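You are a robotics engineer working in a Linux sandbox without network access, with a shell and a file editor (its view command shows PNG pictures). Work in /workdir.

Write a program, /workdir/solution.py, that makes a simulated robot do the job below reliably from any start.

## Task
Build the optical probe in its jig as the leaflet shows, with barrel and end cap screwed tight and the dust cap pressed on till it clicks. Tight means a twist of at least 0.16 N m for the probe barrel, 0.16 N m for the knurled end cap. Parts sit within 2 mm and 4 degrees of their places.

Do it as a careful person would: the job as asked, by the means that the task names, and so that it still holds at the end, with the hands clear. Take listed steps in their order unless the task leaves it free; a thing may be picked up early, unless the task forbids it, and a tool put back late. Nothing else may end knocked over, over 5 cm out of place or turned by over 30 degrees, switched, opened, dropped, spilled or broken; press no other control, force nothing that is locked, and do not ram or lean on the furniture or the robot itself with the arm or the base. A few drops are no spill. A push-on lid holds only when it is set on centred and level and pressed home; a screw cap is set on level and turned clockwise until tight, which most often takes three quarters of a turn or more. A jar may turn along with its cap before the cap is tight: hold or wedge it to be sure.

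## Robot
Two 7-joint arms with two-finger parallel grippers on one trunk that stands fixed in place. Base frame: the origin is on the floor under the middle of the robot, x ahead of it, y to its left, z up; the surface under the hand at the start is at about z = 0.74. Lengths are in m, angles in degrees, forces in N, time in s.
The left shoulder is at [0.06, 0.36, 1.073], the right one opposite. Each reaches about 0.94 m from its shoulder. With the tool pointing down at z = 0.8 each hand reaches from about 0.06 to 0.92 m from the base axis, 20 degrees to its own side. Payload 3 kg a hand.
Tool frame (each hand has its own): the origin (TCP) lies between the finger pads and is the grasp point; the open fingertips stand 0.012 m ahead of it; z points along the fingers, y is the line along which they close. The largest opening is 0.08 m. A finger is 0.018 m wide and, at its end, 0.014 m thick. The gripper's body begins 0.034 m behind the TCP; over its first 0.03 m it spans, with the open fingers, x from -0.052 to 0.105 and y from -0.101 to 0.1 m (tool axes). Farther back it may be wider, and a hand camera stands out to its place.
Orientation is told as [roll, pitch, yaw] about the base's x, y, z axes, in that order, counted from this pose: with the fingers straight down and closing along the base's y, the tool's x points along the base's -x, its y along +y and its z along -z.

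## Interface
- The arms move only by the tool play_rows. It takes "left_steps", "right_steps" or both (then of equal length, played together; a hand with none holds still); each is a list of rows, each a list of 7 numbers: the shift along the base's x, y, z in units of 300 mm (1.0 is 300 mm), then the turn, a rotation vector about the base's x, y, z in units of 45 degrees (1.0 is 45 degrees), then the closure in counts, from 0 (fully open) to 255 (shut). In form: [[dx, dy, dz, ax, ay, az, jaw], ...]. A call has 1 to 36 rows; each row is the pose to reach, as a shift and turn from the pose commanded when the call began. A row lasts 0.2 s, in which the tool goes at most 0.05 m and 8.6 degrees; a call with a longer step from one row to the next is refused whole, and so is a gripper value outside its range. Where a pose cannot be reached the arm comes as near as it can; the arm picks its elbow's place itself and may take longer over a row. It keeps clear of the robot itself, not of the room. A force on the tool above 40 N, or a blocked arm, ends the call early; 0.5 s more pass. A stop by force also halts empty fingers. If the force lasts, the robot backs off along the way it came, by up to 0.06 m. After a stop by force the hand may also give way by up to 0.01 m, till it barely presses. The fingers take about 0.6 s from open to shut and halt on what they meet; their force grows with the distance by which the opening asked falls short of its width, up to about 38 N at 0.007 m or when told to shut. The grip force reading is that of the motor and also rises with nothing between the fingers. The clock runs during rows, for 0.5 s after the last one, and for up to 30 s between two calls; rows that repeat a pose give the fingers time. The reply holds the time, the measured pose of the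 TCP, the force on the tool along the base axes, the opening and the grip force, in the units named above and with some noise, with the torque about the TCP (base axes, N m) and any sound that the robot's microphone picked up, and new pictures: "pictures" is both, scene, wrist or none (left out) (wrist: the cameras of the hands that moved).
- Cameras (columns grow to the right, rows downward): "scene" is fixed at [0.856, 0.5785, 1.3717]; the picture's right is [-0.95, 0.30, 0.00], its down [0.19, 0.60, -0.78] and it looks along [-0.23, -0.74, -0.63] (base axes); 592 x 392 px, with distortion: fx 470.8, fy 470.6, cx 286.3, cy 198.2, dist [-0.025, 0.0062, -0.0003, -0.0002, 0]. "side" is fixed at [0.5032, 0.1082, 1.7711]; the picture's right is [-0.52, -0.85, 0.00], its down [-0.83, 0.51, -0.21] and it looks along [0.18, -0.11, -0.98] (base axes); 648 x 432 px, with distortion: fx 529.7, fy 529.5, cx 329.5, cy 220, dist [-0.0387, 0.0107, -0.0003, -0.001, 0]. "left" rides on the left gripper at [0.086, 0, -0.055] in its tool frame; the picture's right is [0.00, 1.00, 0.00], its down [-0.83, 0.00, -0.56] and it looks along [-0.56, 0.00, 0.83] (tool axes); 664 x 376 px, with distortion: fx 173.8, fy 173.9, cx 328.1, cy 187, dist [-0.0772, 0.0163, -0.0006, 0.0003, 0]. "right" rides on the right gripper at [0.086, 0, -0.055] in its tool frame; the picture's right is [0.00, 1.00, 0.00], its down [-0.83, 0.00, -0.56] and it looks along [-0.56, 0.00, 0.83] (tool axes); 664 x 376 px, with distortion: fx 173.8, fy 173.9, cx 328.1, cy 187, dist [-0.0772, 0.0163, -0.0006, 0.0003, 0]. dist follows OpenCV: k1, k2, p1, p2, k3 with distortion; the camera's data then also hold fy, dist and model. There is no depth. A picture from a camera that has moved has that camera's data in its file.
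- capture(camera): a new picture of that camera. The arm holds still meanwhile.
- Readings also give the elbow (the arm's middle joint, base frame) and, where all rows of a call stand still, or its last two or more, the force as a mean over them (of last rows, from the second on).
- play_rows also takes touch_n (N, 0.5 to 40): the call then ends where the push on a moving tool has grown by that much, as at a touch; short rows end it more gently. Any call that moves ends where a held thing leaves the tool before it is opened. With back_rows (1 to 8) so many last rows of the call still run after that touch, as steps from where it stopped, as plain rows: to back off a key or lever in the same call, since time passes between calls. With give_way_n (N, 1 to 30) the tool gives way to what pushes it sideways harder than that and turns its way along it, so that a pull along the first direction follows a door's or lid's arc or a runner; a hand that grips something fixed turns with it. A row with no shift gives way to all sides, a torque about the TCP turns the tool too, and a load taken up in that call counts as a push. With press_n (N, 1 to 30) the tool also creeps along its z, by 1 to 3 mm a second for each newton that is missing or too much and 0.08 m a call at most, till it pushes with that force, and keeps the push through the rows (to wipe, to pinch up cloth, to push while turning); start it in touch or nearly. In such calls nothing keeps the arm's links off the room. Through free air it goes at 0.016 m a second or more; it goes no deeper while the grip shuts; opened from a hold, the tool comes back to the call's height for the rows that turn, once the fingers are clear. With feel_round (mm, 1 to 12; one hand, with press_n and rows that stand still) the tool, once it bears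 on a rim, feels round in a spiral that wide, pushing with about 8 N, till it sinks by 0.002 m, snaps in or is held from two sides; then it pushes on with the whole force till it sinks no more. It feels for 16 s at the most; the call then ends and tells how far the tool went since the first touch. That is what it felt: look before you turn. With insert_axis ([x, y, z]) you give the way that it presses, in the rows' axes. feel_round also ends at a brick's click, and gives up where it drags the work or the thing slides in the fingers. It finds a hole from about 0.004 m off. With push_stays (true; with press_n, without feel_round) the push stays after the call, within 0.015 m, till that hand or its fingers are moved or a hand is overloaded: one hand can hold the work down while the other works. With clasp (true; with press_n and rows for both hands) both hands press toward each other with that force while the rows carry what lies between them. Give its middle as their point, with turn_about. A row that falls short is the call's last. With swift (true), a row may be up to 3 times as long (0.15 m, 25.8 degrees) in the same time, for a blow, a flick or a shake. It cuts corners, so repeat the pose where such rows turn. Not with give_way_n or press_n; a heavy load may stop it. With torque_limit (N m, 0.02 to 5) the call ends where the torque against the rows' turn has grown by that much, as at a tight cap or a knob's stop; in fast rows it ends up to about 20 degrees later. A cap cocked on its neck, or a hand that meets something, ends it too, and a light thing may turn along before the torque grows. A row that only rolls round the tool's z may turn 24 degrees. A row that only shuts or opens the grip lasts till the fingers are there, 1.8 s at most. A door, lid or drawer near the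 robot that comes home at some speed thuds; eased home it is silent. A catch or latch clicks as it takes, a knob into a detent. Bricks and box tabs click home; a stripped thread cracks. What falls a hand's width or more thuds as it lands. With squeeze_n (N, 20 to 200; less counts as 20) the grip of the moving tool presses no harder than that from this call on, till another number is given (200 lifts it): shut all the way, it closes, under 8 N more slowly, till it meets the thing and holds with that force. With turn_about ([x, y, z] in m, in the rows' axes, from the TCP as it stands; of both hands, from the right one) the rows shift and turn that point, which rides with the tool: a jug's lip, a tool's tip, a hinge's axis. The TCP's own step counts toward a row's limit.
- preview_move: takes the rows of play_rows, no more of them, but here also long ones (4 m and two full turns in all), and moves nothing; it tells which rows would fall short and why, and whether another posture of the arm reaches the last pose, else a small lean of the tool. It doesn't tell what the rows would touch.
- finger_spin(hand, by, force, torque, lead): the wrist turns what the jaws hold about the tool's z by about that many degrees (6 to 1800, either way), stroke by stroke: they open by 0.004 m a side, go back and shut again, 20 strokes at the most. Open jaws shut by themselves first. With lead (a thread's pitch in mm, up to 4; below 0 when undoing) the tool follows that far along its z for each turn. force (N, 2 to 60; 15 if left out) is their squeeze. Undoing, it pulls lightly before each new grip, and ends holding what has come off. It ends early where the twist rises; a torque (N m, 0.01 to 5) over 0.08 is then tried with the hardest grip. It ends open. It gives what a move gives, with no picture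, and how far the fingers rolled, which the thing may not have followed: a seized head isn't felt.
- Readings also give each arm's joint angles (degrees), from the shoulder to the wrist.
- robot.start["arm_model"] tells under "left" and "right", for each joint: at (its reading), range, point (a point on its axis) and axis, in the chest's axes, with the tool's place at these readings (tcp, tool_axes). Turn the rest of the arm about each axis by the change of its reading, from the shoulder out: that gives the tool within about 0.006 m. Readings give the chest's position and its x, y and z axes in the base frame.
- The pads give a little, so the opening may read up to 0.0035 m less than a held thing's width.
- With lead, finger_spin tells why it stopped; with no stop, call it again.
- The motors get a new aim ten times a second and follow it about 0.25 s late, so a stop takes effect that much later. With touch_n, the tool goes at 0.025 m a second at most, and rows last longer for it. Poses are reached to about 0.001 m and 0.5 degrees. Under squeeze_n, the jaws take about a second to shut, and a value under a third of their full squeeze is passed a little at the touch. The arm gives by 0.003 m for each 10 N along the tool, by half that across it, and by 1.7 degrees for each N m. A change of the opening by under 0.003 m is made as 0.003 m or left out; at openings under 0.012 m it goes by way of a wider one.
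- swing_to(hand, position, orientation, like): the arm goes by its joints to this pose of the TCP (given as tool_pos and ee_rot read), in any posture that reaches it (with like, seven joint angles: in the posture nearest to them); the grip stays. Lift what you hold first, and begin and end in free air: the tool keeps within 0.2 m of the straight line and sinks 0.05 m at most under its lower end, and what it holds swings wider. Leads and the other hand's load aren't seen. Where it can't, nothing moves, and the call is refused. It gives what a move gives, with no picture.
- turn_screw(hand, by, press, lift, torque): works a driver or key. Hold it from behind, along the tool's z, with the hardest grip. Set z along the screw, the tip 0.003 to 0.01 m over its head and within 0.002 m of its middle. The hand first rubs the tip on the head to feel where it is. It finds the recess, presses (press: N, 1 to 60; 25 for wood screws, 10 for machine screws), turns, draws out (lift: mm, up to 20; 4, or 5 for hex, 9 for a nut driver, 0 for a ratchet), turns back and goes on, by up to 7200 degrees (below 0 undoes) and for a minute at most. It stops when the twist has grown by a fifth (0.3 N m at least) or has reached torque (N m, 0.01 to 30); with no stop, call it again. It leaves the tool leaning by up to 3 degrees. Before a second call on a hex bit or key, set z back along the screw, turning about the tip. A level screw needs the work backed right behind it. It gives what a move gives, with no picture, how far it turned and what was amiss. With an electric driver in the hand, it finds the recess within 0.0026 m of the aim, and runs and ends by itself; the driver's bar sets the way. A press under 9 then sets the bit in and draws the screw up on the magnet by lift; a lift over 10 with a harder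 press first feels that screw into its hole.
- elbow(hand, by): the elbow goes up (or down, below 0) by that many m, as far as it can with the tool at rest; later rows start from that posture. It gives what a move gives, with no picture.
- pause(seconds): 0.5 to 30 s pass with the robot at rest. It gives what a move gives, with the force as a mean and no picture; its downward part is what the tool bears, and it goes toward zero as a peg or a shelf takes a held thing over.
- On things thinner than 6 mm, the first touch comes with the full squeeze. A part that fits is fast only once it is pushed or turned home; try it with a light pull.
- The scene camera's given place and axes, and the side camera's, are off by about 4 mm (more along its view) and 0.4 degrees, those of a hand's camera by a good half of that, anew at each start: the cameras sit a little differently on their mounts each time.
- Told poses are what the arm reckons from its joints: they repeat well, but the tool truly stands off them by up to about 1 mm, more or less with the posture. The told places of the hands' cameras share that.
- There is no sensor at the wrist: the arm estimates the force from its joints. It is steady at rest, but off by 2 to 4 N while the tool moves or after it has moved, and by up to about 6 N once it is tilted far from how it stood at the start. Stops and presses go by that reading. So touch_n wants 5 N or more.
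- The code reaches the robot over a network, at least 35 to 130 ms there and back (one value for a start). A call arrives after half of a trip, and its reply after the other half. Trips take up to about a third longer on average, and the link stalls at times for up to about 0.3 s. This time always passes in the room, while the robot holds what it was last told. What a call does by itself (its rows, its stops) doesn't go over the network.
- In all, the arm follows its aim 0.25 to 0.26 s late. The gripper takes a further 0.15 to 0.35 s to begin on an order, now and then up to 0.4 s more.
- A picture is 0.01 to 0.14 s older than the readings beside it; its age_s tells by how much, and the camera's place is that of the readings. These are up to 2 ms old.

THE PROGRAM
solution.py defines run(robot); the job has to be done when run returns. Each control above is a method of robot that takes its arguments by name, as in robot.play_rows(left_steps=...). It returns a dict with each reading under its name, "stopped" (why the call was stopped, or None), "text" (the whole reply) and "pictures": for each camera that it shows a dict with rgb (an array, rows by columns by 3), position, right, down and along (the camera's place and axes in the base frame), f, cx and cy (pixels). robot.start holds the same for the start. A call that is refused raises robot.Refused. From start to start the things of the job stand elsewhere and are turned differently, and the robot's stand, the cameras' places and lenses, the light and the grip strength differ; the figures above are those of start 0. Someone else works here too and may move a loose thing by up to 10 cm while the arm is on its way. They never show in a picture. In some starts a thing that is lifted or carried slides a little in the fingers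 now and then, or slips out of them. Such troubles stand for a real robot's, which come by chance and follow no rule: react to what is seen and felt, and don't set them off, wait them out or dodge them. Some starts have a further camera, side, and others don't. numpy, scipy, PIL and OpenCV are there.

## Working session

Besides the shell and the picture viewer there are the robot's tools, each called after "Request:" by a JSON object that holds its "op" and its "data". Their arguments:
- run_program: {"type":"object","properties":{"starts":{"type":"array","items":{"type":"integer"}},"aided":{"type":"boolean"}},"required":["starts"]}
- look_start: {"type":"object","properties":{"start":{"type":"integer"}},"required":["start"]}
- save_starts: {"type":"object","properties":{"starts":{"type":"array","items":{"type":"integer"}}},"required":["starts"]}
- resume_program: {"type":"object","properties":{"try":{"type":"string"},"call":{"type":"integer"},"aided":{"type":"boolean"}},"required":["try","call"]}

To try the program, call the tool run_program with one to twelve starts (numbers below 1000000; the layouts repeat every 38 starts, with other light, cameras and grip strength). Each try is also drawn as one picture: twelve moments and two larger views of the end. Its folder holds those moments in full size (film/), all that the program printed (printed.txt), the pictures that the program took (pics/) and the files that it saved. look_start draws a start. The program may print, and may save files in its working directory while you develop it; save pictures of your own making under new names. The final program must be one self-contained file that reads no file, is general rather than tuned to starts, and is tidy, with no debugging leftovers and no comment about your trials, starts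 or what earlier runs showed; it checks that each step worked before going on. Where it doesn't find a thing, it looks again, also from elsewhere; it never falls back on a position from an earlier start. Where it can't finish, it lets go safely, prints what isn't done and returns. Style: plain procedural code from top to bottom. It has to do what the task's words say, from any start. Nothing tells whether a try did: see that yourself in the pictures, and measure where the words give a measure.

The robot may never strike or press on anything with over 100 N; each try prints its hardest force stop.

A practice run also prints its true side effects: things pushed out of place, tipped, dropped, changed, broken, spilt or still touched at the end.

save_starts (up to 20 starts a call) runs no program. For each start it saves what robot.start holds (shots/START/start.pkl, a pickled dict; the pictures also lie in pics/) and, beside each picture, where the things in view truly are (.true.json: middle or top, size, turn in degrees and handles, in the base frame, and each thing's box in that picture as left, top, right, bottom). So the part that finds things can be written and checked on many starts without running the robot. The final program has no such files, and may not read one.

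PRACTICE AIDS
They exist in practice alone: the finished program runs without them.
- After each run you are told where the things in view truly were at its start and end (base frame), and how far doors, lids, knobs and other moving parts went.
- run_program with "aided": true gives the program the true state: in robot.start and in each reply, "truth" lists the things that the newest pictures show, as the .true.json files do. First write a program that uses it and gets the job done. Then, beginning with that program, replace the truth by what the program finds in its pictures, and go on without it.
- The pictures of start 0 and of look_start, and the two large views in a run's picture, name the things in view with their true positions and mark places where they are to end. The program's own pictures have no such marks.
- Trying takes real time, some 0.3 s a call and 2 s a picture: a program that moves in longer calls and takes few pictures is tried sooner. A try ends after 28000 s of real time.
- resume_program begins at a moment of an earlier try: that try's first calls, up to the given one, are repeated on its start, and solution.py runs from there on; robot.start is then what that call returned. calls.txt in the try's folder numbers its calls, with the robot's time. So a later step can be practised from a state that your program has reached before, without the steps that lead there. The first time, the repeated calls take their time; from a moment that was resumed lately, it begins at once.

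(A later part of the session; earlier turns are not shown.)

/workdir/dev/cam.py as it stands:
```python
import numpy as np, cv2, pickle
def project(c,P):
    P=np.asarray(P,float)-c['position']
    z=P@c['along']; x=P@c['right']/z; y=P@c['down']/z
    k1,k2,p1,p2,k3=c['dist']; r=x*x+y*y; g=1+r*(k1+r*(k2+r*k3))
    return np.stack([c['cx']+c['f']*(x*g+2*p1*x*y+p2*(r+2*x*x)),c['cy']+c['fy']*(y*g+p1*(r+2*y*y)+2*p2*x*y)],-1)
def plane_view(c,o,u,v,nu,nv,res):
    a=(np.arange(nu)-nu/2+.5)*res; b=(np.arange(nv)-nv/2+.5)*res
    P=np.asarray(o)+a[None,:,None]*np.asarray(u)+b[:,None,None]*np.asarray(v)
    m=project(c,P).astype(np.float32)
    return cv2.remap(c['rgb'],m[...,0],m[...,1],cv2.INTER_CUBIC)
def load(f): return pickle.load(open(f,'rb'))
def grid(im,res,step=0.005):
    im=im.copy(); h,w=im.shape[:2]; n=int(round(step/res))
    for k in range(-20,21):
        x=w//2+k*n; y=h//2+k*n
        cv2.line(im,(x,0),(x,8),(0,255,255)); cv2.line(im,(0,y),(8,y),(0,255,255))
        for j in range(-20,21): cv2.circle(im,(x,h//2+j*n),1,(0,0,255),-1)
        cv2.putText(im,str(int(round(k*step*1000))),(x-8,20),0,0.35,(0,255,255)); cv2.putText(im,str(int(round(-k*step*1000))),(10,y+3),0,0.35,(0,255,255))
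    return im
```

```bash
cd /workdir && ls -la . src dev runs && cat src/a_head.py src/b_pictures.py
```

```text
.:
total 40
drwxr-xr-x  9 agent agent 4096 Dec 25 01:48 .
drwxr-xr-x 22 root  root  4096 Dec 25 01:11 ..
drwxr-xr-x  2 agent agent 4096 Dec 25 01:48 dev
drwxr-xr-x  2 agent agent 4096 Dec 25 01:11 pics
drwxr-xr-x 13 agent agent 4096 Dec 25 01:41 runs
drwxr-xr-x 40 agent agent 4096 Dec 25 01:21 shots
-rw-r--r--  1 agent agent 3153 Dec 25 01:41 solution.py
drwxr-xr-x  2 agent agent 4096 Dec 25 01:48 src
drwxr-xr-x  3 agent agent 4096 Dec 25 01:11 start0
drwxr-xr-x  2 agent agent 4096 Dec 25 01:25 view

dev:
total 88
drwxr-xr-x 2 agent agent  4096 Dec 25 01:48 .
drwxr-xr-x 9 agent agent  4096 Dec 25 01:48 ..
-rwxr-xr-x 1 agent agent    58 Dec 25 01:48 build.sh
-rw-r--r-- 1 agent agent  1123 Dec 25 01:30 cam.py
-rw-r--r-- 1 agent agent 22981 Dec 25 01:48 core.py
-rw-r--r-- 1 agent agent  1946 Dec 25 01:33 jigs.pkl
-rw-r--r-- 1 agent agent  1648 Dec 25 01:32 jigs.py
-rw-r--r-- 1 agent agent   717 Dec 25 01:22 leaf.py
-rw-r--r-- 1 agent agent  1374 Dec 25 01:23 lib0.py
-rw-r--r-- 1 agent agent  1921 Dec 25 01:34 lib1.py
-rw-r--r-- 1 agent agent   696 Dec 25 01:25 mont.py
-rw-r--r-- 1 agent agent   702 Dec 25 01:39 t1.py
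-rw-r--r-- 1 agent agent  1290 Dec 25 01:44 t2.py
-rw-r--r-- 1 agent agent   645 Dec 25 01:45 t3.py
-rw-r--r-- 1 agent agent  1020 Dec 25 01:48 t4.py
-rw-r--r-- 1 agent agent   780 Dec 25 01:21 truth.py
-rw-r--r-- 1 agent agent  2775 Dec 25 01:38 vis1.py

runs:
total 52
drwxr-xr-x 13 agent agent 4096 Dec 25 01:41 .
drwxr-xr-x  9 agent agent 4096 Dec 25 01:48 ..
drwxr-xr-x  4 agent agent 4096 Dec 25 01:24 003_start2
drwxr-xr-x  4 agent agent 4096 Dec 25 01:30 004_start2
drwxr-xr-x  4 agent agent 4096 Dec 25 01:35 005_start2
drwxr-xr-x  4 agent agent 4096 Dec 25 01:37 006_start2
drwxr-xr-x  4 agent agent 4096 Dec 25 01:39 007_start40
drwxr-xr-x  4 agent agent 4096 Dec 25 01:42 008_start12
drwxr-xr-x  4 agent agent 4096 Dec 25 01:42 008_start14
drwxr-xr-x  4 agent agent 4096 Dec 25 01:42 008_start29
drwxr-xr-x  4 agent agent 4096 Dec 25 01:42 008_start33
drwxr-xr-x  4 agent agent 4096 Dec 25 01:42 008_start4
drwxr-xr-x  4 agent agent 4096 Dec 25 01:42 008_start7

src:
total 36
drwxr-xr-x 2 agent agent 4096 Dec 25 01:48 .
drwxr-xr-x 9 agent agent 4096 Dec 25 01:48 ..
-rw-r--r-- 1 agent agent 3087 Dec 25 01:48 a_head.py
-rw-r--r-- 1 agent agent 9940 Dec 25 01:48 b_pictures.py
-rw-r--r-- 1 agent agent 9954 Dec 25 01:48 c_finding.py
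"""Builds the optical probe in its jig, in the order of the leaflet.

The hand cameras find the things by matching outlines of their known shapes. The right hand
assembles; whatever it cannot take straight from above is first brought to a free spot.
A pose of a part is (foot, axis): the middle of its lower end and the unit vector to its top.
"""
import itertools
import warnings

import cv2
import numpy as np
from scipy.optimize import least_squares
from scipy.spatial.transform import Rotation

MM = 0.001
UP = np.array([0.0, 0.0, 1.0])
TABLE = 0.74
BOSS_TOP = TABLE + 36 * MM
SOCKET = 32.2 * MM
LEAN = np.radians(30)

NOSE, BARREL, END_CAP, DUST_CAP = "probe nose", "probe barrel", "knurled end cap", "dust cap"
RINGS = {"blue lens cell": (22, "blue"), "spacer tube": (26, "brass"), "red aperture stop": (18, "red"),
         "green lens cell": (21, "green"), "black baffle ring": (18, "black"),
         "purple filter cell": (19, "purple"), "pressure ring": (18, "grey")}
ORDER = [NOSE, *RINGS, BARREL, END_CAP, DUST_CAP]

# Each part as tubes (inner radius, outer radius, from, to, paint) and the circles
# (radius, height) that show as edges, in mm.
TUBES = {
    NOSE: [(0, 17, 0, 24, "grey"), (12, 25, 24, 39, "grey"), (0, 12, 39, 42, "glass"), (16.3, 20, 39, 49, "grey")],
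    BARREL: [(20.7, 24, 0, 119, "black"), (24, 26, 2, 21, "grey")],
    END_CAP: [(0, 20, 0, 8, "grey"), (0, 25.4, 8, 22, "grey"), (0, 4.7, 22, 34, "brass")],
    DUST_CAP: [(0, 9, 0, 20, "orange")],
}
RIMS = {
    NOSE: [(20, 49), (16.3, 49), (12, 42.5), (25, 39), (25, 24), (20, 39), (17, 0)],
    BARREL: [(24, 119), (20.7, 119), (26, 21), (26, 2), (24, 0), (20.7, 0)],
    END_CAP: [(25.4, 22), (25.4, 8), (4.7, 34), (4.7, 22), (20, 0)],
    DUST_CAP: [(9, 20), (9, 0)],
}
for ring, (tall, tone) in RINGS.items():
    TUBES[ring] = [(12, 15.85, 0, 6, tone), (12, 20, 6, tall - 6, tone), (16.3, 20, tall - 6, tall, tone)]
    RIMS[ring] = [(20, tall), (16.3, tall), (12, tall - 6), (20, 6), (15.85, 0), (12, 0)]
HEIGHT = {name: max(tube[3] for tube in tubes) * MM for name, tubes in TUBES.items()}
RADIUS = {name: max(tube[1] for tube in tubes) * MM for name, tubes in TUBES.items()}

# Paints as hue (degrees) and least strength in the log-colour plane (red/green, blue/green).
HUES = {"blue": (137, 0.5), "brass": (-69, 0.25), "red": (3, 0.55), "green": (-157, 0.5),
        "purple": (52, 0.45), "orange": (-50, 0.4)}

state = {}


class Trouble(Exception):
    """A step did not work, but may be tried again."""


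class Stuck(Exception):
    """The job cannot be finished."""


def unit(v):
    return v / np.linalg.norm(v, axis=-1, keepdims=True)


def heading(angle):
    angle = np.radians(angle)
    return np.stack([np.cos(angle), np.sin(angle), 0 * angle], -1)


def bearing(v):
    return float(np.degrees(np.arctan2(v[1], v[0])))


def apart(a, b):
    return float(np.hypot(a[0] - b[0], a[1] - b[1]))


def at_height(p, z):
    return np.array([p[0], p[1], z])


def middle(name, pose):
    return pose[0] + pose[1] * HEIGHT[name] / 2


def upright(pose):
    return pose[1][2] > 0.99


# ---------------------------------------------------------------- pictures

def mounted(view, error):
    """The view with its camera shifted and turned on the mount by `error`."""
    place, axes = view["told"]
    return {**view, "place": place + axes @ error[:3], "axes": axes @ Rotation.from_rotvec(error[3:]).as_matrix()}


def project(view, points):
    q = (points - view["place"]) @ view["axes"]
    depth = np.maximum(q[..., 2], 0.01)
    x, y = np.clip(q[..., 0] / depth, -4, 4), np.clip(q[..., 1] / depth, -4, 4)
    k1, k2, p1, p2, k3 = view["dist"]
    r = x * x + y * y
    g = 1 + r * (k1 + r * (k2 + r * k3))
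    return view["centre"] + view["focal"] * np.stack(
        [x * g + 2 * p1 * x * y + p2 * (r + 2 * x * x), y * g + p1 * (r + 2 * y * y) + 2 * p2 * x * y], -1)


def read(image, pixels, kind=cv2.INTER_LINEAR):
    """The image's values at a 2-D array of pixel places; zero outside of it."""
    pixels = pixels.astype(np.float32)
    return cv2.remap(image, pixels[..., 0], pixels[..., 1], kind)


def make_view(picture, error):
    """A hand camera's picture with its geometry, its edges and its colours against the table's."""
    u, _, vt = np.linalg.svd(np.column_stack([picture["right"], picture["down"], picture["along"]]))
    rgb = picture["rgb"].astype(np.float32)
    view = mounted({"told": (np.array(picture["position"], float), u @ vt), "rgb": rgb,
                    "focal": np.array([picture["f"], picture["fy"]]), "dist": np.array(picture["dist"], float),
                    "centre": np.array([picture["cx"], picture["cy"]])}, error)
    rows, columns = np.indices(rgb.shape[:2])
    view["inside"] = ((rows > 2) & (rows < 312) & (columns > 2) & (columns < rgb.shape[1] - 3)).astype(np.float32)
    view["open"] = view["inside"] * (rows < 228)

    soft = cv2.GaussianBlur(rgb, (0, 0), 1.0)
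    table = project(view, table_grid(view["place"], 0.25, 0.01))
    bare = read(soft, table)[read(view["open"], table) > 0.99]
    logs = np.log((soft + 10) / (np.median(bare, 0) + 10))
    red, blue, light = logs[..., 0] - logs[..., 1], logs[..., 2] - logs[..., 1], logs.mean(2)
    hue, strength = np.degrees(np.arctan2(blue, red)), np.hypot(red, blue)
    paint = {name: np.exp(-(((hue - h + 180) % 360 - 180) / 16) ** 2) * np.clip((strength - least) / 0.15, 0, 1)
             for name, (h, least) in HUES.items()}
    paint["black"] = np.clip((-light - 0.6) / 0.35, 0, 1) * np.clip((0.65 - strength) / 0.2, 0, 1)
    paint["grey"] = np.clip((light + 0.9) / 0.3, 0, 1) * np.clip((0.25 - strength) / 0.1, 0, 1)
    paint["glass"] = np.clip((blue - red - 0.15) / 0.25, 0, 1) * (red < 0)
    view["paint"] = {name: image.astype(np.float32) for name, image in paint.items()}
    view["light"] = light

    # Edge strength with the doubled angle of its direction, so that light-dark equals dark-light.
    gx, gy = (cv2.Sobel(soft, cv2.CV_32F, dx, 1 - dx) / 8 for dx in (1, 0))
    xx, yy, xy = (gx * gx).sum(2), (gy * gy).sum(2), (gx * gy).sum(2)
    view["grain"] = float(np.median((xx + yy)[view["open"] > 0]))
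    view["edges"] = np.dstack([xx - yy, 2 * xy]) / (xx + yy + 6 * view["grain"] + 8)[..., None]
    return view


def table_grid(centre, half, step, z=TABLE):
    ticks = np.arange(-half, half + step / 2, step)
    x, y = np.meshgrid(centre[0] + ticks, centre[1] + ticks, indexing="ij")
    return np.stack([x, y, np.full_like(x, z)], -1)


def nearest_edges(view, pixels, normals, reach):
    """For each pixel, how far along its normal the best edge lies, and that edge's weight."""
    ticks = np.arange(-reach - 2.5, reach + 2.6, 0.25)
    along = normals @ [[0, 1], [-1, 0]]
    lines = sum(read(view["rgb"], (pixels + side * along)[:, None] + ticks[:, None] * normals[:, None],
                     cv2.INTER_CUBIC) for side in (-1, 0, 1)) / 3
    lines = cv2.GaussianBlur(lines, (17, 1), 2.4)
    slope = np.linalg.norm(np.gradient(lines, 0.25, axis=1), axis=2)
    peak = (slope >= np.roll(slope, 1, 1)) & (slope >= np.roll(slope, -1, 1)) & (np.abs(ticks) <= reach)
    best = np.clip((peak * slope * (1 - 0.5 * (ticks / reach) ** 2)).argmax(1), 1, len(ticks) - 2)
    line = np.arange(len(pixels))
    before, top, after = slope[line, best - 1], slope[line, best], slope[line, best + 1]
    shift = ticks[best] + 0.125 * np.clip((before - after) / np.minimum(before - 2 * top + after, -1e-6), -1, 1)
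    return shift, peak[line, best] * top ** 2 / (top ** 2 + 12 * view["grain"] + 20)


def in_picture(view, points, tangents):
    """Pixels of outline points and the outline's normals there."""
    pixels = project(view, points)
    return pixels, unit(project(view, points + 1e-4 * tangents) - pixels + 1e-12) @ [[0, 1], [-1, 0]]


def hidden(name, pose, points, eye):
    """Which points the part covers, seen from `eye`."""
    steps = np.r_[np.arange(1, 20, 1.5), np.arange(20, 130, 5)] * MM
    rays = (points[:, None] + steps[:, None] * unit(eye - points)[:, None] - pose[0]) / MM
    z = rays @ pose[1]
    r = np.sqrt(np.maximum((rays ** 2).sum(2) - z * z, 0))
    return np.any([(r > inner + 0.1 if inner else True) & (r < outer - 0.1) & (z > low + 0.1) & (z < high - 0.1)
                   for inner, outer, low, high, _ in TUBES[name]], axis=(0, 2))


def spokes(axis, count):
    first = unit(np.cross(axis, [1.0, 0, 0] if abs(axis[2]) > 0.7 else UP))
    angles = (np.arange(count) + 0.5)[:, None] * 2 * np.pi / count
    return np.cos(angles) * first + np.sin(angles) * np.cross(axis, first)


def outline(name, pose, eye, rims=None, spacing=2.5):
    """Points and tangents of the part's visible edges: its rims and the sides of its tubes."""
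    foot, axis = pose
    points, tangents = [], []
    for radius, height in rims or RIMS[name]:
        out = spokes(axis, int(2 * np.pi * radius / spacing))
        points.append(foot + (height * axis + radius * out) * MM)
        tangents.append(np.cross(axis, out))
    toward = eye - foot - axis * ((eye - foot) @ axis)
    for _, outer, low, high, _ in [] if rims else TUBES[name]:
        cosine = outer * MM / max(np.linalg.norm(toward), 1e-6)
        for side in (-1, 1) if cosine < 0.8 else ():
            out = cosine * unit(toward) + side * np.sqrt(1 - cosine ** 2) * np.cross(axis, unit(toward))
            heights = np.arange(low + spacing / 2, high, spacing / np.sqrt(1 - (unit(eye - foot) @ axis) ** 2))
            points.append(foot + (heights[:, None] * axis + outer * out) * MM)
            tangents.append(np.tile(axis, (len(heights), 1)))
    points, tangents = np.vstack(points), np.vstack(tangents)
    seen = ~hidden(name, pose, points, eye)
    return points[seen], tangents[seen]


def skin(name, pose, eye):
    """Visible points on the part's faces, by paint."""
    foot, axis = pose
    out = spokes(axis, 12)
    faces = {}
    for inner, outer, low, high, paint in TUBES[name]:
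        circles = [((inner + outer) / 2, high + 0.2), ((inner + outer) / 2, low - 0.2)]
        circles += [(outer, z) for z in np.linspace(low, high, 3 + int((high - low) / 15))[1:-1]]
        faces.setdefault(paint, []).extend(foot + (z * axis + r * out) * MM for r, z in circles)
    faces = {paint: np.vstack(points) for paint, points in faces.items()}
    return {paint: points[~hidden(name, pose, points, eye)] for paint, points in faces.items()}


def match(view, name, pose, shifts, mask="open"):
    """How well the part, moved by each of the shifts, agrees with the picture (0 to 1)."""
    points, tangents = outline(name, pose, view["place"], spacing=4)
    _, normals = in_picture(view, points, tangents)
    doubled = np.stack([normals[:, 0] ** 2 - normals[:, 1] ** 2, 2 * normals[:, 0] * normals[:, 1]], 1)
    pixels = project(view, points + shifts[:, None])
    shown = read(view[mask], pixels)
    edges = (shown * (read(view["edges"], pixels) * doubled).sum(2)).sum(1) / np.maximum(shown.sum(1), 0.85 * len(points))
    paints = [read(view["paint"][paint], project(view, face + shifts[:, None])).mean(1)
              for paint, face in skin(name, pose, view["place"]).items() if len(face) > 3]
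    return (np.maximum(edges, 0) + 0.15) / 1.15 * np.minimum(np.min(paints, 0) / 0.8, 1)


def moved(name, pose, change):
    """The pose shifted by change[:3] and turned about its middle by change[3:]."""
    axis = Rotation.from_rotvec(change[3:]).apply(pose[1])
    return middle(name, pose) + change[:3] - axis * HEIGHT[name] / 2, axis


def fit(views, name, pose, freedoms, rims=None, reaches=(3, 2, 1.5), mask="open"):
    """Fits the outline to the edges; `freedoms` are rows of six by which the pose may change.

    Returns the pose and the share of the outline that lies on an edge.
    """
    freedoms = np.array(freedoms, float)
    for reach in reaches:
        centre = middle(name, pose)
        found = []
        for view in views:
            points, tangents = outline(name, pose, view["place"], rims, spacing=1.5)
            pixels, normals = in_picture(view, points, tangents)
            shift, weight = nearest_edges(view, pixels, normals, reach)
            weight *= read(view[mask], pixels[None])[0] > 0.99
            motions = [free[:3] + np.cross(free[3:], points - centre) for free in freedoms]
            slopes = np.stack([((project(view, points + 1e-5 * m) - pixels) * normals).sum(1) / 1e-5
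                               for m in motions], 1)
            found.append((slopes, shift, weight))
        slopes, shift, weight = (np.concatenate(part) for part in zip(*found))
        step = np.zeros(len(freedoms))
        for scale in (reach, reach / 2, reach / 3, reach / 4):
            trust = weight / (1 + ((shift - slopes @ step) / scale) ** 2) ** 2
            normal = slopes.T @ (slopes * trust[:, None])
            step = np.linalg.solve(normal + np.diag(1e-3 * np.diag(normal) + 1), slopes.T @ (trust * shift))
        pose = moved(name, pose, step @ freedoms)
    return pose, float(np.mean(weight * (np.abs(shift - slopes @ step) < 0.6)))
```

```bash
cd /workdir && cat src/c_finding.py dev/lib1.py dev/t4.py dev/build.sh
```

```text
# ---------------------------------------------------------------- finding things

FLAT = np.eye(6)[[0, 1]]
FLAT_AND_YAW = np.eye(6)[[0, 1, 5]]
SHIFTS = np.eye(6)[:3]


def resting(name, place, azimuth=None, flipped=False):
    """The pose of a part on the table: on its foot, on its head, or lying toward an azimuth."""
    if azimuth is None:
        axis, rise = -UP if flipped else UP, HEIGHT[name] / 2
    else:
        droop, rise = {BARREL: (1.1, 0.025), NOSE: (-19, 0.0235), END_CAP: (0, 0.0254)}.get(name, (0, RADIUS[name]))
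        axis = heading(azimuth) * np.cos(np.radians(droop)) - UP * np.sin(np.radians(droop))
    return at_height(place, TABLE + rise) - axis * HEIGHT[name] / 2, axis


def best_shift(view, name, pose, half, step, mask="open"):
    shifts = table_grid((0, 0), half, step, 0).reshape(-1, 3)
    scores = match(view, name, pose, shifts, mask)
    return float(scores.max()), (pose[0] + shifts[scores.argmax()], pose[1])


def search(view, name, place, lying, flipped=False):
    """The best pose on the table near `place`, with its score."""
    pixel = np.linalg.norm(view["place"] - at_height(place, TABLE)) / view["focal"][0]
    if not lying:
        _, pose = best_shift(view, name, resting(name, place, flipped=flipped), 0.021, 1.4 * pixel)
        return best_shift(view, name, fit([view], name, pose, FLAT)[0], 0, 1)
    half = 0.3 * HEIGHT[name] + 0.006
    _, pose = max((best_shift(view, name, resting(name, place, azimuth), half, half / 7)
                   for azimuth in range(0, 360, 15)), key=lambda found: found[0])
    _, pose = max((best_shift(view, name, resting(name, middle(name, pose), bearing(pose[1]) + turn), 0.006, pixel)
                   for turn in range(-12, 13, 3)), key=lambda found: found[0])
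    return best_shift(view, name, fit([view], name, pose, FLAT_AND_YAW)[0], 0, 1)


def leaflet_points(leaflet, across, up):
    """Points on the leaflet's face, from the middle of its lower edge to the right and up."""
    x, y, yaw = (np.asarray(value)[..., None] for value in leaflet)
    back, cos, sin = np.asarray(up) * np.sin(LEAN), np.cos(np.radians(yaw)), np.sin(np.radians(yaw))
    x, y = x + back * cos + across * sin, y + back * sin - across * cos
    return np.stack([x, y, np.broadcast_to(TABLE + np.asarray(up) * np.cos(LEAN), x.shape)], -1)


def find_leaflet(views):
    """Place and yaw of the leaflet's lower edge, from the dark and coloured pictures on it."""
    marks = [("dark", [(u, v) for u in (100, 108, 173, 181) for v in (18, 33, 62, 77)] + [(19, 50), (19, 62), (19, 74)]),
             ("grey", [(u, v) for u in (88, 194) for v in (18, 48, 77)] + [(u, 6) for u in (100, 140, 180)]
              + [(u, v) for u in (-5, 45) for v in (55, 75)] + [(124, 48), (156, 48)]),
             ("orange", [(140, 48), (-82, 50), (-82, 57), (-52, 86)]),
             ("green", [(-171, 146), (-150, 146), (-160, 140)]), ("purple", [(-11, 146), (10, 146), (0, 140)])]
    best, score = np.array([0.88, -0.1, 0.0]), 0
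    for spans, steps in [((0.2, 0.3, 15), (0.008, 0.008, 3)), ((0.012, 0.012, 3), (0.002, 0.002, 0.5))]:
        grid = np.meshgrid(*[b + np.arange(-s, s + d / 2, d) for b, s, d in zip(best, spans, steps)], indexing="ij")
        tries = [g.reshape(len(g), -1) for g in grid]
        total = 0
        for paint, spots in marks:
            points = leaflet_points(tries, *(np.array(spots).T * MM))
            likeness = shown = 0
            for view in views:
                image = np.clip(-view["light"] / 0.3, 0, 1) if paint == "dark" else view["paint"][paint]
                image = image * np.clip(view["light"] / 0.3 + 1, 0, 1) if paint == "grey" else image
                pixels = project(view, points.reshape(len(points), -1, 3))
                visible = read(view["inside"], pixels)
                likeness, shown = likeness + read(image.astype(np.float32), pixels) * visible, shown + visible
            total = total + (likeness / np.maximum(shown, 1)).reshape(points.shape[:3]).mean(2) / len(marks)
        best, score = np.array([t.ravel()[total.argmax()] for t in tries]), total.max()
    return best, score


def hexagon(centre, yaw, count=10):
    """Points on the sides of the jig's socket and the sides' outward normals."""
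    out = heading(np.repeat(yaw + 60.0 * np.arange(6), count))
    return centre + SOCKET * (out / 2 + np.tile(np.linspace(-0.2, 0.2, count), 6)[:, None] * np.cross(UP, out)), out


def find_jig(views):
    """The rough middle of the jig: a dark socket in a light boss on a blue-grey plate."""
    found = []
    for view in views:
        places = table_grid(view["place"], 0.22, 0.003, BOSS_TOP)

        def around(image, radius, drop=0.0):
            return np.array([read(image, project(view, places + radius * out - drop * UP)) for out in spokes(UP, 12)])

        light = view["light"].astype(np.float32)
        contrast = np.sort(around(light, 0.025), 0)[2] - around(light, 0.01).max(0)
        plate = around(view["paint"]["glass"], 0.042, 0.024).mean(0)
        score = np.maximum(contrast, 0) * plate * around(view["open"], 0.03).min(0)
        found.append((score.max(), places.reshape(-1, 3)[score.argmax()]))
    return max(found, key=lambda f: f[0])[::-1]


def fit_socket(views, centre, mount=False):
    """The socket's middle and yaw, the misfit, and with `mount` the camera's error on the hand."""
    def contrast(view, shift, yaw):
        points, out = hexagon(centre, yaw, 3)
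        inner, outer = (read(view["light"].astype(np.float32), project(view, points + shift[:, None] + d * out))
                        for d in (-0.0015, 0.0015))
        return np.minimum(outer - inner, 0.5).mean(1)

    shifts = table_grid((0, 0), 0.012, 0.001, 0).reshape(-1, 3)
    scores = np.array([[contrast(view, shifts, yaw) for view in views] for yaw in range(0, 60, 4)])
    yaw = 4.0 * scores.max(2).sum(1).argmax()
    sights = []
    for view, score in zip(views, scores[int(yaw / 4)]):
        points, out = hexagon(centre + shifts[score.argmax()], yaw)
        pixels, normals = in_picture(view, points, np.cross(UP, out))
        reach = 0.0015 * view["focal"][0] / np.linalg.norm(view["place"] - centre) + 1
        sights.append((pixels + nearest_edges(view, pixels, normals, reach)[0][:, None] * normals, normals))

    def misfit(x):
        points, out = hexagon(at_height(x, BOSS_TOP), x[2])
        gaps = [((project(mounted(view, x[3:]) if mount else view, points) - pixels) * normals).sum(1)
                for view, (pixels, normals) in zip(views, sights)]
        return np.concatenate(gaps + [x[3:6] / 0.01, x[6:] / 0.02])

    result = least_squares(misfit, np.r_[centre[:2], yaw, np.zeros(6)], loss="soft_l1", f_scale=0.3,
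                           x_scale=np.r_[MM, MM, 1, np.full(6, MM)])
    return at_height(result.x, BOSS_TOP), result.x[2], float(np.median(np.abs(result.fun))), result.x[3:]


def blank(mask, view, points, margin):
    """Blanks the convex outline of the points in the mask."""
    hull = cv2.convexHull(np.clip(project(view, points), -2000, 2000).astype(np.int32))
    cv2.fillConvexPoly(mask, hull, 0)
    cv2.polylines(mask, [hull], True, 0, margin)


def hull_of(name, pose):
    return np.vstack([pose[0] + (z * pose[1] + outer * spokes(pose[1], 12)) * MM
                      for _, outer, low, high, _ in TUBES[name] for z in (low, high)])


def in_sight(view, place):
    """Whether the view shows this place of the table whole and steeply enough."""
    corners = at_height(place, TABLE + 0.02) + 0.03 * spokes(UP, 6)
    return (apart(view["place"], place) < 1.05 * (view["place"][2] - TABLE)
            and read(view["open"], project(view, corners)[None]).min() > 0.99)


def find_parts(view, names, fallen=()):
    """Scores and poses of the loose parts that the view shows; those in `fallen` may lie any way."""
    mask = view["open"].copy()
    face = leaflet_points(state["leaflet"], np.repeat(np.linspace(-0.213, 0.213, 12), 4), np.tile([0, 0.1, 0.2, 0.31], 12))
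    for strip in range(11):
        blank(mask, view, face[4 * strip:4 * strip + 8], 5)
    plate = at_height(state["jig"], TABLE + 0.012) + np.array([(x, y, 0) for x in (-0.045, 0.045) for y in (-0.06, 0.06)])
    blank(mask, view, plate, 3)
    blank(mask, view, np.vstack([at_height(state["jig"], z) + 0.032 * spokes(UP, 12) for z in (TABLE + 0.012, BOSS_TOP)]), 3)
    for name, pose in state["built"].items():
        blank(mask, view, hull_of(name, pose), 5)

    step = 0.002
    places = table_grid(view["place"], 1.1 * (view["place"][2] - TABLE), step, TABLE + 0.018)
    pixels = project(view, places)
    busy = np.clip(np.linalg.norm(view["edges"], axis=2) / 0.3 - 1, 0, 1)
    found = {}
    for name in sorted(names, key=lambda n: [END_CAP, NOSE, "pressure ring", n].index(n) % 3 + (n in (END_CAP, NOSE, "pressure ring")) - (n == BARREL)):
        paint = TUBES[name][0][4]
        image = (busy if paint == "grey" else view["paint"][paint]) * mask
        density = cv2.GaussianBlur(read(image.astype(np.float32), pixels), (0, 0), 0.6 * RADIUS[name] / step)
        peaks = np.argwhere((density >= cv2.dilate(density, np.ones((15, 15)))) & (density > (0.06 if paint == "grey" else 0.15)))
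        tries = []
        for place in sorted((places[i, j] for i, j in peaks), key=lambda p: -density[tuple(np.round((p - places[0, 0])[:2] / step).astype(int))])[:6]:
            tries.append(search(view, name, place, name == BARREL))
            if name in fallen:
                tries += [search(view, name, place, name != BARREL), search(view, name, place, False, True)]
        tries = [(score, pose) for score, pose in tries if in_sight(view, middle(name, pose))
                 and read(mask, project(view, hull_of(name, pose))[None]).mean() > 0.4]
        score, pose = max(tries, key=lambda t: t[0], default=(0, None))
        if score > 0.4:
            found[name] = score, pose
            blank(mask, view, hull_of(name, pose), 5)
    return found

import numpy as np, cv2, pickle, time, warnings
warnings.filterwarnings('ignore')
from scipy.spatial.transform import Rotation as Rot
R0=np.diag([-1.,1.,-1.])
S={}; CMD={}; JAW={'left':0,'right':0}
def rot_of(rpy): return Rot.from_euler('xyz',rpy,degrees=True).as_matrix()@R0
def rpy_of(R): return Rot.from_matrix(R@R0.T).as_euler('xyz',degrees=True)
def pose(h):
    r=S['r']; return np.array(r[h+'_tool_pos']),rot_of(r[h+'_ee_rot'])
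def note(r):
    S['r']={**S.get('r',{}),**r}; return r
def begin(robot):
    note(robot.start)
    for h in JAW: CMD[h]=pose(h)
def brief(h,tag=''):
    r=S['r']; p,R=pose(h)
    print(tag,'t',r['t'],r[h+'_tool_pos'],r[h+'_ee_rot'],'err',((p-CMD[h][0])*1000).round(1),Rot.from_matrix(R@CMD[h][1].T).as_rotvec(degrees=True).round(1),'F',r[h+'_contact_force'],'M',r[h+'_moment'],'o',r[h+'_opening'],r[h+'_gripper_force'],(r['stopped'] or '')[:100])
def move(robot,h,p,R=None,jaw=None,step=0.04,dstep=8.0,hold=0,**kw):
    p0,Ra=CMD[h]
    if R is None: R=Ra
    if jaw is not None: JAW[h]=jaw
    d=np.array(p)-p0; rv=Rot.from_matrix(R@Ra.T).as_rotvec(degrees=True)
    n=int(max(1,np.ceil(np.linalg.norm(d)/step),np.ceil(np.linalg.norm(rv)/dstep)))
    k=min(n,36-hold)
    rows=[list(d*i/n/0.3)+list(rv*i/n/45)+[JAW[h]] for i in list(range(1,k+1))+[k]*hold]
    r=note(robot.play_rows(**{h+'_steps':[[float(x) for x in q] for q in rows]},**kw))
    if r['stopped'] or 'press_n' in kw: CMD[h]=pose(h); return r
    CMD[h]=(p0+d*k/n,Rot.from_rotvec(rv*k/n,degrees=True).as_matrix()@Ra)
    if k<n: return move(robot,h,p,R,jaw,step,dstep,hold,**kw)
    return r
def grip(robot,h,jaw,**kw):
    JAW[h]=jaw
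    return note(robot.play_rows(**{h+'_steps':[[0,0,0,0,0,0,jaw]]*2},**kw))
def snap(robot,cam,name):
    r=note(robot.capture(camera=cam)); p=r['pictures'][cam]
    p['reading']={a:b for a,b in S['r'].items() if a!='pictures'}
    pickle.dump(p,open(name+'.pkl','wb'))
    return p
import sys,glob,time; sys.path.insert(0,'dev')
from core import *
from cam import load
np.set_printoptions(suppress=True,precision=3,linewidth=150)
for d in sorted(glob.glob('runs/008*')):
    T=load(d+'/T.pkl'); t0=time.time()
    V=[make_view(load(f'{d}/sur{k}.pkl'),np.zeros(6)) for k in range(6)]
    state['leaflet'],ls=find_leaflet(V); t1=time.time()
    state['jig'],js=find_jig(V); state['built']={}; t2=time.time()
    L=T.get('probe leaflet')
    print(d,state['leaflet'],round(float(ls),2),L and (np.array(L['centre'])-0.0965*heading(L['yaw']+90.),L['yaw']+90),state['jig'],round(float(js),2))
    res={}
    for v in V:
        for n,(s,p) in find_parts(v,ORDER).items():
            res.setdefault(n,[]).append('%.2f/%.0f'%(s,1000*apart(middle(n,p),T[n]['centre']))+('' if n!=BARREL else '/%.0f'%((bearing(p[1])-T[n]['yaw']+180)%360-180)))
    print('   ','; '.join(n.replace('probe ','').split()[0]+' '+' '.join(res.get(n,['MISSING'])) for n in ORDER),'| time %.1f %.1f %.1f'%(t1-t0,t2-t1,time.time()-t2))
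#!/bin/bash
cd /workdir; cat src/[a-y]_*.py > dev/core.py
```

```bash
cd /workdir && cat dev/vis1.py dev/truth.py dev/cam.py dev/mont.py; cat solution.py
```

```text
import numpy as np, cv2
from scipy.spatial.transform import Rotation as Rot
from scipy.optimize import least_squares
from scipy.ndimage import gaussian_filter1d
def make_view(pic, fix=np.zeros(6)):
    axes=np.column_stack([pic['right'],pic['down'],pic['along']])
    u,_,vt=np.linalg.svd(axes); axes=u@vt
    v=dict(told=(np.array(pic['position'],float),axes),f=np.array([pic['f'],pic.get('fy',pic['f'])]),c=np.array([pic['cx'],pic['cy']]),dist=np.array(pic.get('dist',np.zeros(5)),float),rgb=pic['rgb'].astype(np.float32))
    return mounted(v,fix)
def mounted(v,fix):
    p,a=v['told']
    return {**v,'pos':p+a@fix[:3],'axes':a@Rot.from_rotvec(fix[3:]).as_matrix()}
def project(v,P):
    q=(np.asarray(P,float)-v['pos'])@v['axes']
    z=np.maximum(q[...,2],1e-4); x=q[...,0]/z; y=q[...,1]/z
    k1,k2,p1,p2,k3=v['dist']; r=x*x+y*y; g=1+r*(k1+r*(k2+r*k3))
    return v['c']+v['f']*np.stack([x*g+2*p1*x*y+p2*(r+2*x*x),y*g+p1*(r+2*y*y)+2*p2*x*y],-1)
def sample(v,P):
    m=project(v,P).astype(np.float32)
    return cv2.remap(v['rgb'],m[...,0],m[...,1],cv2.INTER_CUBIC,borderMode=cv2.BORDER_REPLICATE)
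def edge_points(v,P,N,reach,sign=0):
    step=0.0001
    t=np.arange(-reach,reach+step/2,step)
    S=sample(v,P[:,None]+t[None,:,None]*N[:,None])
    G=gaussian_filter1d(S,3,axis=1,order=1,mode='nearest')
    g=np.linalg.norm(G,axis=2) if sign==0 else sign*G.mean(2)
    k=np.clip(g.argmax(1),1,len(t)-2); i=np.arange(len(P))
    a,b,c=g[i,k-1],g[i,k],g[i,k+1]
    off=t[k]+step*np.clip(0.5*(a-c)/np.minimum(a-2*b+c,-1e-9),-1,1)
    return P+off[:,None]*N,b,off
def hexagon(c,yaw,af,n=10):
    a=np.repeat(yaw+np.arange(6)*np.pi/3,n); s=np.tile(np.linspace(-0.22,0.22,n),6)*af
    N=np.stack([np.cos(a),np.sin(a),0*a],1); T=np.stack([-np.sin(a),np.cos(a),0*a],1)
    return c+N*af/2+T*s[:,None],N,a
def circle(c,r,n=90):
    a=np.arange(n)*2*np.pi/n; N=np.stack([np.cos(a),np.sin(a),0*a],1)
    return c+r*N,N
def on_plane(v,q,z):
    d=q@v['axes'].T
    return v['pos']+d*((z-v['pos'][2])/d[:,2])[:,None]
def calibrate(views,J,yaw,af=0.033,z=0.776):
    x=np.r_[np.zeros(6),J[0],J[1],yaw,af]
    for reach in (0.005,0.002,0.001):
        obs=[]
        for v0 in views:
            v=mounted(v0,x[:6]); P,N,a=hexagon(np.array([x[6],x[7],z]),x[8],x[9])
            E,w,_=edge_points(v,P,N,reach,1)
            obs.append(((E-v['pos'])@v['axes'],a-x[8]))
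        def res(x,split=False):
            o=[]
            for v0,(q,a) in zip(views,obs):
                E=on_plane(mounted(v0,x[:6]),q,z)
                o.append(((E[:,0]-x[6])*np.cos(a+x[8])+(E[:,1]-x[7])*np.sin(a+x[8])-x[9]/2)/0.0002)
            return o if split else np.r_[np.concatenate(o),x[:3]/0.003,x[3:6]/0.005]
        x=least_squares(res,x,loss='soft_l1',x_scale=1e-3).x
    return x,res(x,True),obs
import json,glob,pickle,numpy as np
def truth(s):
    d={}
    for f in sorted(glob.glob(f'/workdir/shots/{s}/pics/*.true.json')):
        for t in json.load(open(f))['things']:
            d.setdefault(t['name'],t)
    return d
def start(s): return pickle.load(open(f'/workdir/shots/{s}/start.pkl','rb'))
if __name__=='__main__':
    for s in range(38):
        d=truth(s); st=start(s)
        print('==',s,list(st['pictures']),st['left_tool_pos'],st['right_tool_pos'],st['left_ee_rot'],st['right_ee_rot'],st['chest position'],st['chest axes'][0])
        for n in sorted(d):
            t=d[n]; print('   ',n.ljust(20),t['centre'],t['size'],t['yaw'],t['tilt'],t['foot_top_z'],{k:v for k,v in t.items() if k not in('name','centre','size','yaw','tilt','foot_top_z','box')} or '')
import numpy as np, cv2, pickle
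def project(c,P):
    P=np.asarray(P,float)-c['position']
    z=P@c['along']; x=P@c['right']/z; y=P@c['down']/z
    k1,k2,p1,p2,k3=c['dist']; r=x*x+y*y; g=1+r*(k1+r*(k2+r*k3))
    return np.stack([c['cx']+c['f']*(x*g+2*p1*x*y+p2*(r+2*x*x)),c['cy']+c['fy']*(y*g+p1*(r+2*y*y)+2*p2*x*y)],-1)
def plane_view(c,o,u,v,nu,nv,res):
    a=(np.arange(nu)-nu/2+.5)*res; b=(np.arange(nv)-nv/2+.5)*res
    P=np.asarray(o)+a[None,:,None]*np.asarray(u)+b[:,None,None]*np.asarray(v)
    m=project(c,P).astype(np.float32)
    return cv2.remap(c['rgb'],m[...,0],m[...,1],cv2.INTER_CUBIC)
def load(f): return pickle.load(open(f,'rb'))
def grid(im,res,step=0.005):
    im=im.copy(); h,w=im.shape[:2]; n=int(round(step/res))
    for k in range(-20,21):
        x=w//2+k*n; y=h//2+k*n
        cv2.line(im,(x,0),(x,8),(0,255,255)); cv2.line(im,(0,y),(8,y),(0,255,255))
        for j in range(-20,21): cv2.circle(im,(x,h//2+j*n),1,(0,0,255),-1)
        cv2.putText(im,str(int(round(k*step*1000))),(x-8,20),0,0.35,(0,255,255)); cv2.putText(im,str(int(round(-k*step*1000))),(10,y+3),0,0.35,(0,255,255))
    return im
import sys,cv2,numpy as np
def mont(ims,cols,out,labels=None):
    h=max(i.shape[0] for i in ims); w=max(i.shape[1] for i in ims)
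    rows=(len(ims)+cols-1)//cols
    W=np.zeros((rows*h,cols*w,3),np.uint8)
    for k,i in enumerate(ims):
        i=i.copy()
        if labels: cv2.putText(i,str(labels[k]),(3,14),0,0.45,(0,255,255),1,cv2.LINE_AA)
        W[k//cols*h:k//cols*h+i.shape[0],k%cols*w:k%cols*w+i.shape[1]]=i
    cv2.imwrite(out,W)
def crop(f,box=None,z=1,gamma=1):
    i=cv2.imread(f) if isinstance(f,str) else f
    if box: i=i[box[1]:box[3],box[0]:box[2]]
    if gamma!=1: i=(255*(i/255.)**gamma).astype(np.uint8)
    return cv2.resize(i,None,fx=z,fy=z,interpolation=cv2.INTER_CUBIC)
import numpy as np, cv2, pickle, time, warnings
warnings.filterwarnings('ignore')
from scipy.spatial.transform import Rotation as Rot
R0=np.diag([-1.,1.,-1.])
S={}; CMD={}; JAW={'left':0,'right':0}
def rot_of(rpy): return Rot.from_euler('xyz',rpy,degrees=True).as_matrix()@R0
def rpy_of(R): return Rot.from_matrix(R@R0.T).as_euler('xyz',degrees=True)
def pose(h):
    r=S['r']; return np.array(r[h+'_tool_pos']),rot_of(r[h+'_ee_rot'])
def note(r):
    S['r']={**S.get('r',{}),**r}; return r
def begin(robot):
    note(robot.start)
    for h in JAW: CMD[h]=pose(h)
def brief(h,tag=''):
    r=S['r']; p,R=pose(h)
    print(tag,'t',r['t'],r[h+'_tool_pos'],r[h+'_ee_rot'],'err',((p-CMD[h][0])*1000).round(1),Rot.from_matrix(R@CMD[h][1].T).as_rotvec(degrees=True).round(1),'F',r[h+'_contact_force'],'M',r[h+'_moment'],'o',r[h+'_opening'],r[h+'_gripper_force'],(r['stopped'] or '')[:100])
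def move(robot,h,p,R=None,jaw=None,step=0.04,dstep=8.0,hold=0,**kw):
    p0,Ra=CMD[h]
    if R is None: R=Ra
    if jaw is not None: JAW[h]=jaw
    d=np.array(p)-p0; rv=Rot.from_matrix(R@Ra.T).as_rotvec(degrees=True)
    n=int(max(1,np.ceil(np.linalg.norm(d)/step),np.ceil(np.linalg.norm(rv)/dstep)))
    k=min(n,36-hold)
    rows=[list(d*i/n/0.3)+list(rv*i/n/45)+[JAW[h]] for i in list(range(1,k+1))+[k]*hold]
    r=note(robot.play_rows(**{h+'_steps':[[float(x) for x in q] for q in rows]},**kw))
    if r['stopped'] or 'press_n' in kw: CMD[h]=pose(h); return r
    CMD[h]=(p0+d*k/n,Rot.from_rotvec(rv*k/n,degrees=True).as_matrix()@Ra)
    if k<n: return move(robot,h,p,R,jaw,step,dstep,hold,**kw)
    return r
def grip(robot,h,jaw,**kw):
    JAW[h]=jaw
    return note(robot.play_rows(**{h+'_steps':[[0,0,0,0,0,0,jaw]]*2},**kw))
def snap(robot,cam,name):
    r=note(robot.capture(camera=cam)); p=r['pictures'][cam]
    p['reading']={a:b for a,b in S['r'].items() if a!='pictures'}
    pickle.dump(p,open(name+'.pkl','wb'))
    return p
def run(robot):
    begin(robot)
    T={t['name']:t for t in robot.start['truth']}
    R=rot_of([0,0,0]); k=0
    for h,x,y in [('left',0.47,0.22),('left',0.72,0.22),('left',0.4,0.5),('right',0.72,-0.1),('right',0.47,-0.1),('right',0.47,-0.42),('right',0.72,-0.42)]:
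        move(robot,h,[x,y,0.97],R,hold=2)
        if y<0.4:
            p=snap(robot,h,f'sur{k}'); k+=1
            T.update({t['name']:t for t in p['reading']['truth']})
    pickle.dump(T,open('T.pkl','wb'))
    for h in ('right','left'):
        L=[t for t in T.values() if t['name']!='probe leaflet' and (t['centre'][1]<0.03)==(h=='right')]
        for t in sorted(L,key=lambda t:t['centre'][0]):
            c=t['centre']; top=t['foot_top_z'][1]; n=t['name'].replace('probe ','').split()[0]
            yaw=0 if c[0]<0.68 else (170 if h=='right' else 150)
            R=rot_of([0,0,yaw])
            if abs(rpy_of(CMD[h][1])[2]-yaw)>10: move(robot,h,[0.62,CMD[h][0][1],0.88],R)
            hh=0.11 if n!='barrel' else 0.12
            move(robot,h,np.array([c[0],c[1],top+hh])+R@np.array([0.015-0.086,0,0.055]),R,hold=3)
            snap(robot,h,n)
        move(robot,h,CMD[h][0]+[0,0,0.1])
        if h=='right': move(robot,h,[0.4,-0.5,0.97],rot_of([0,0,60]))
```

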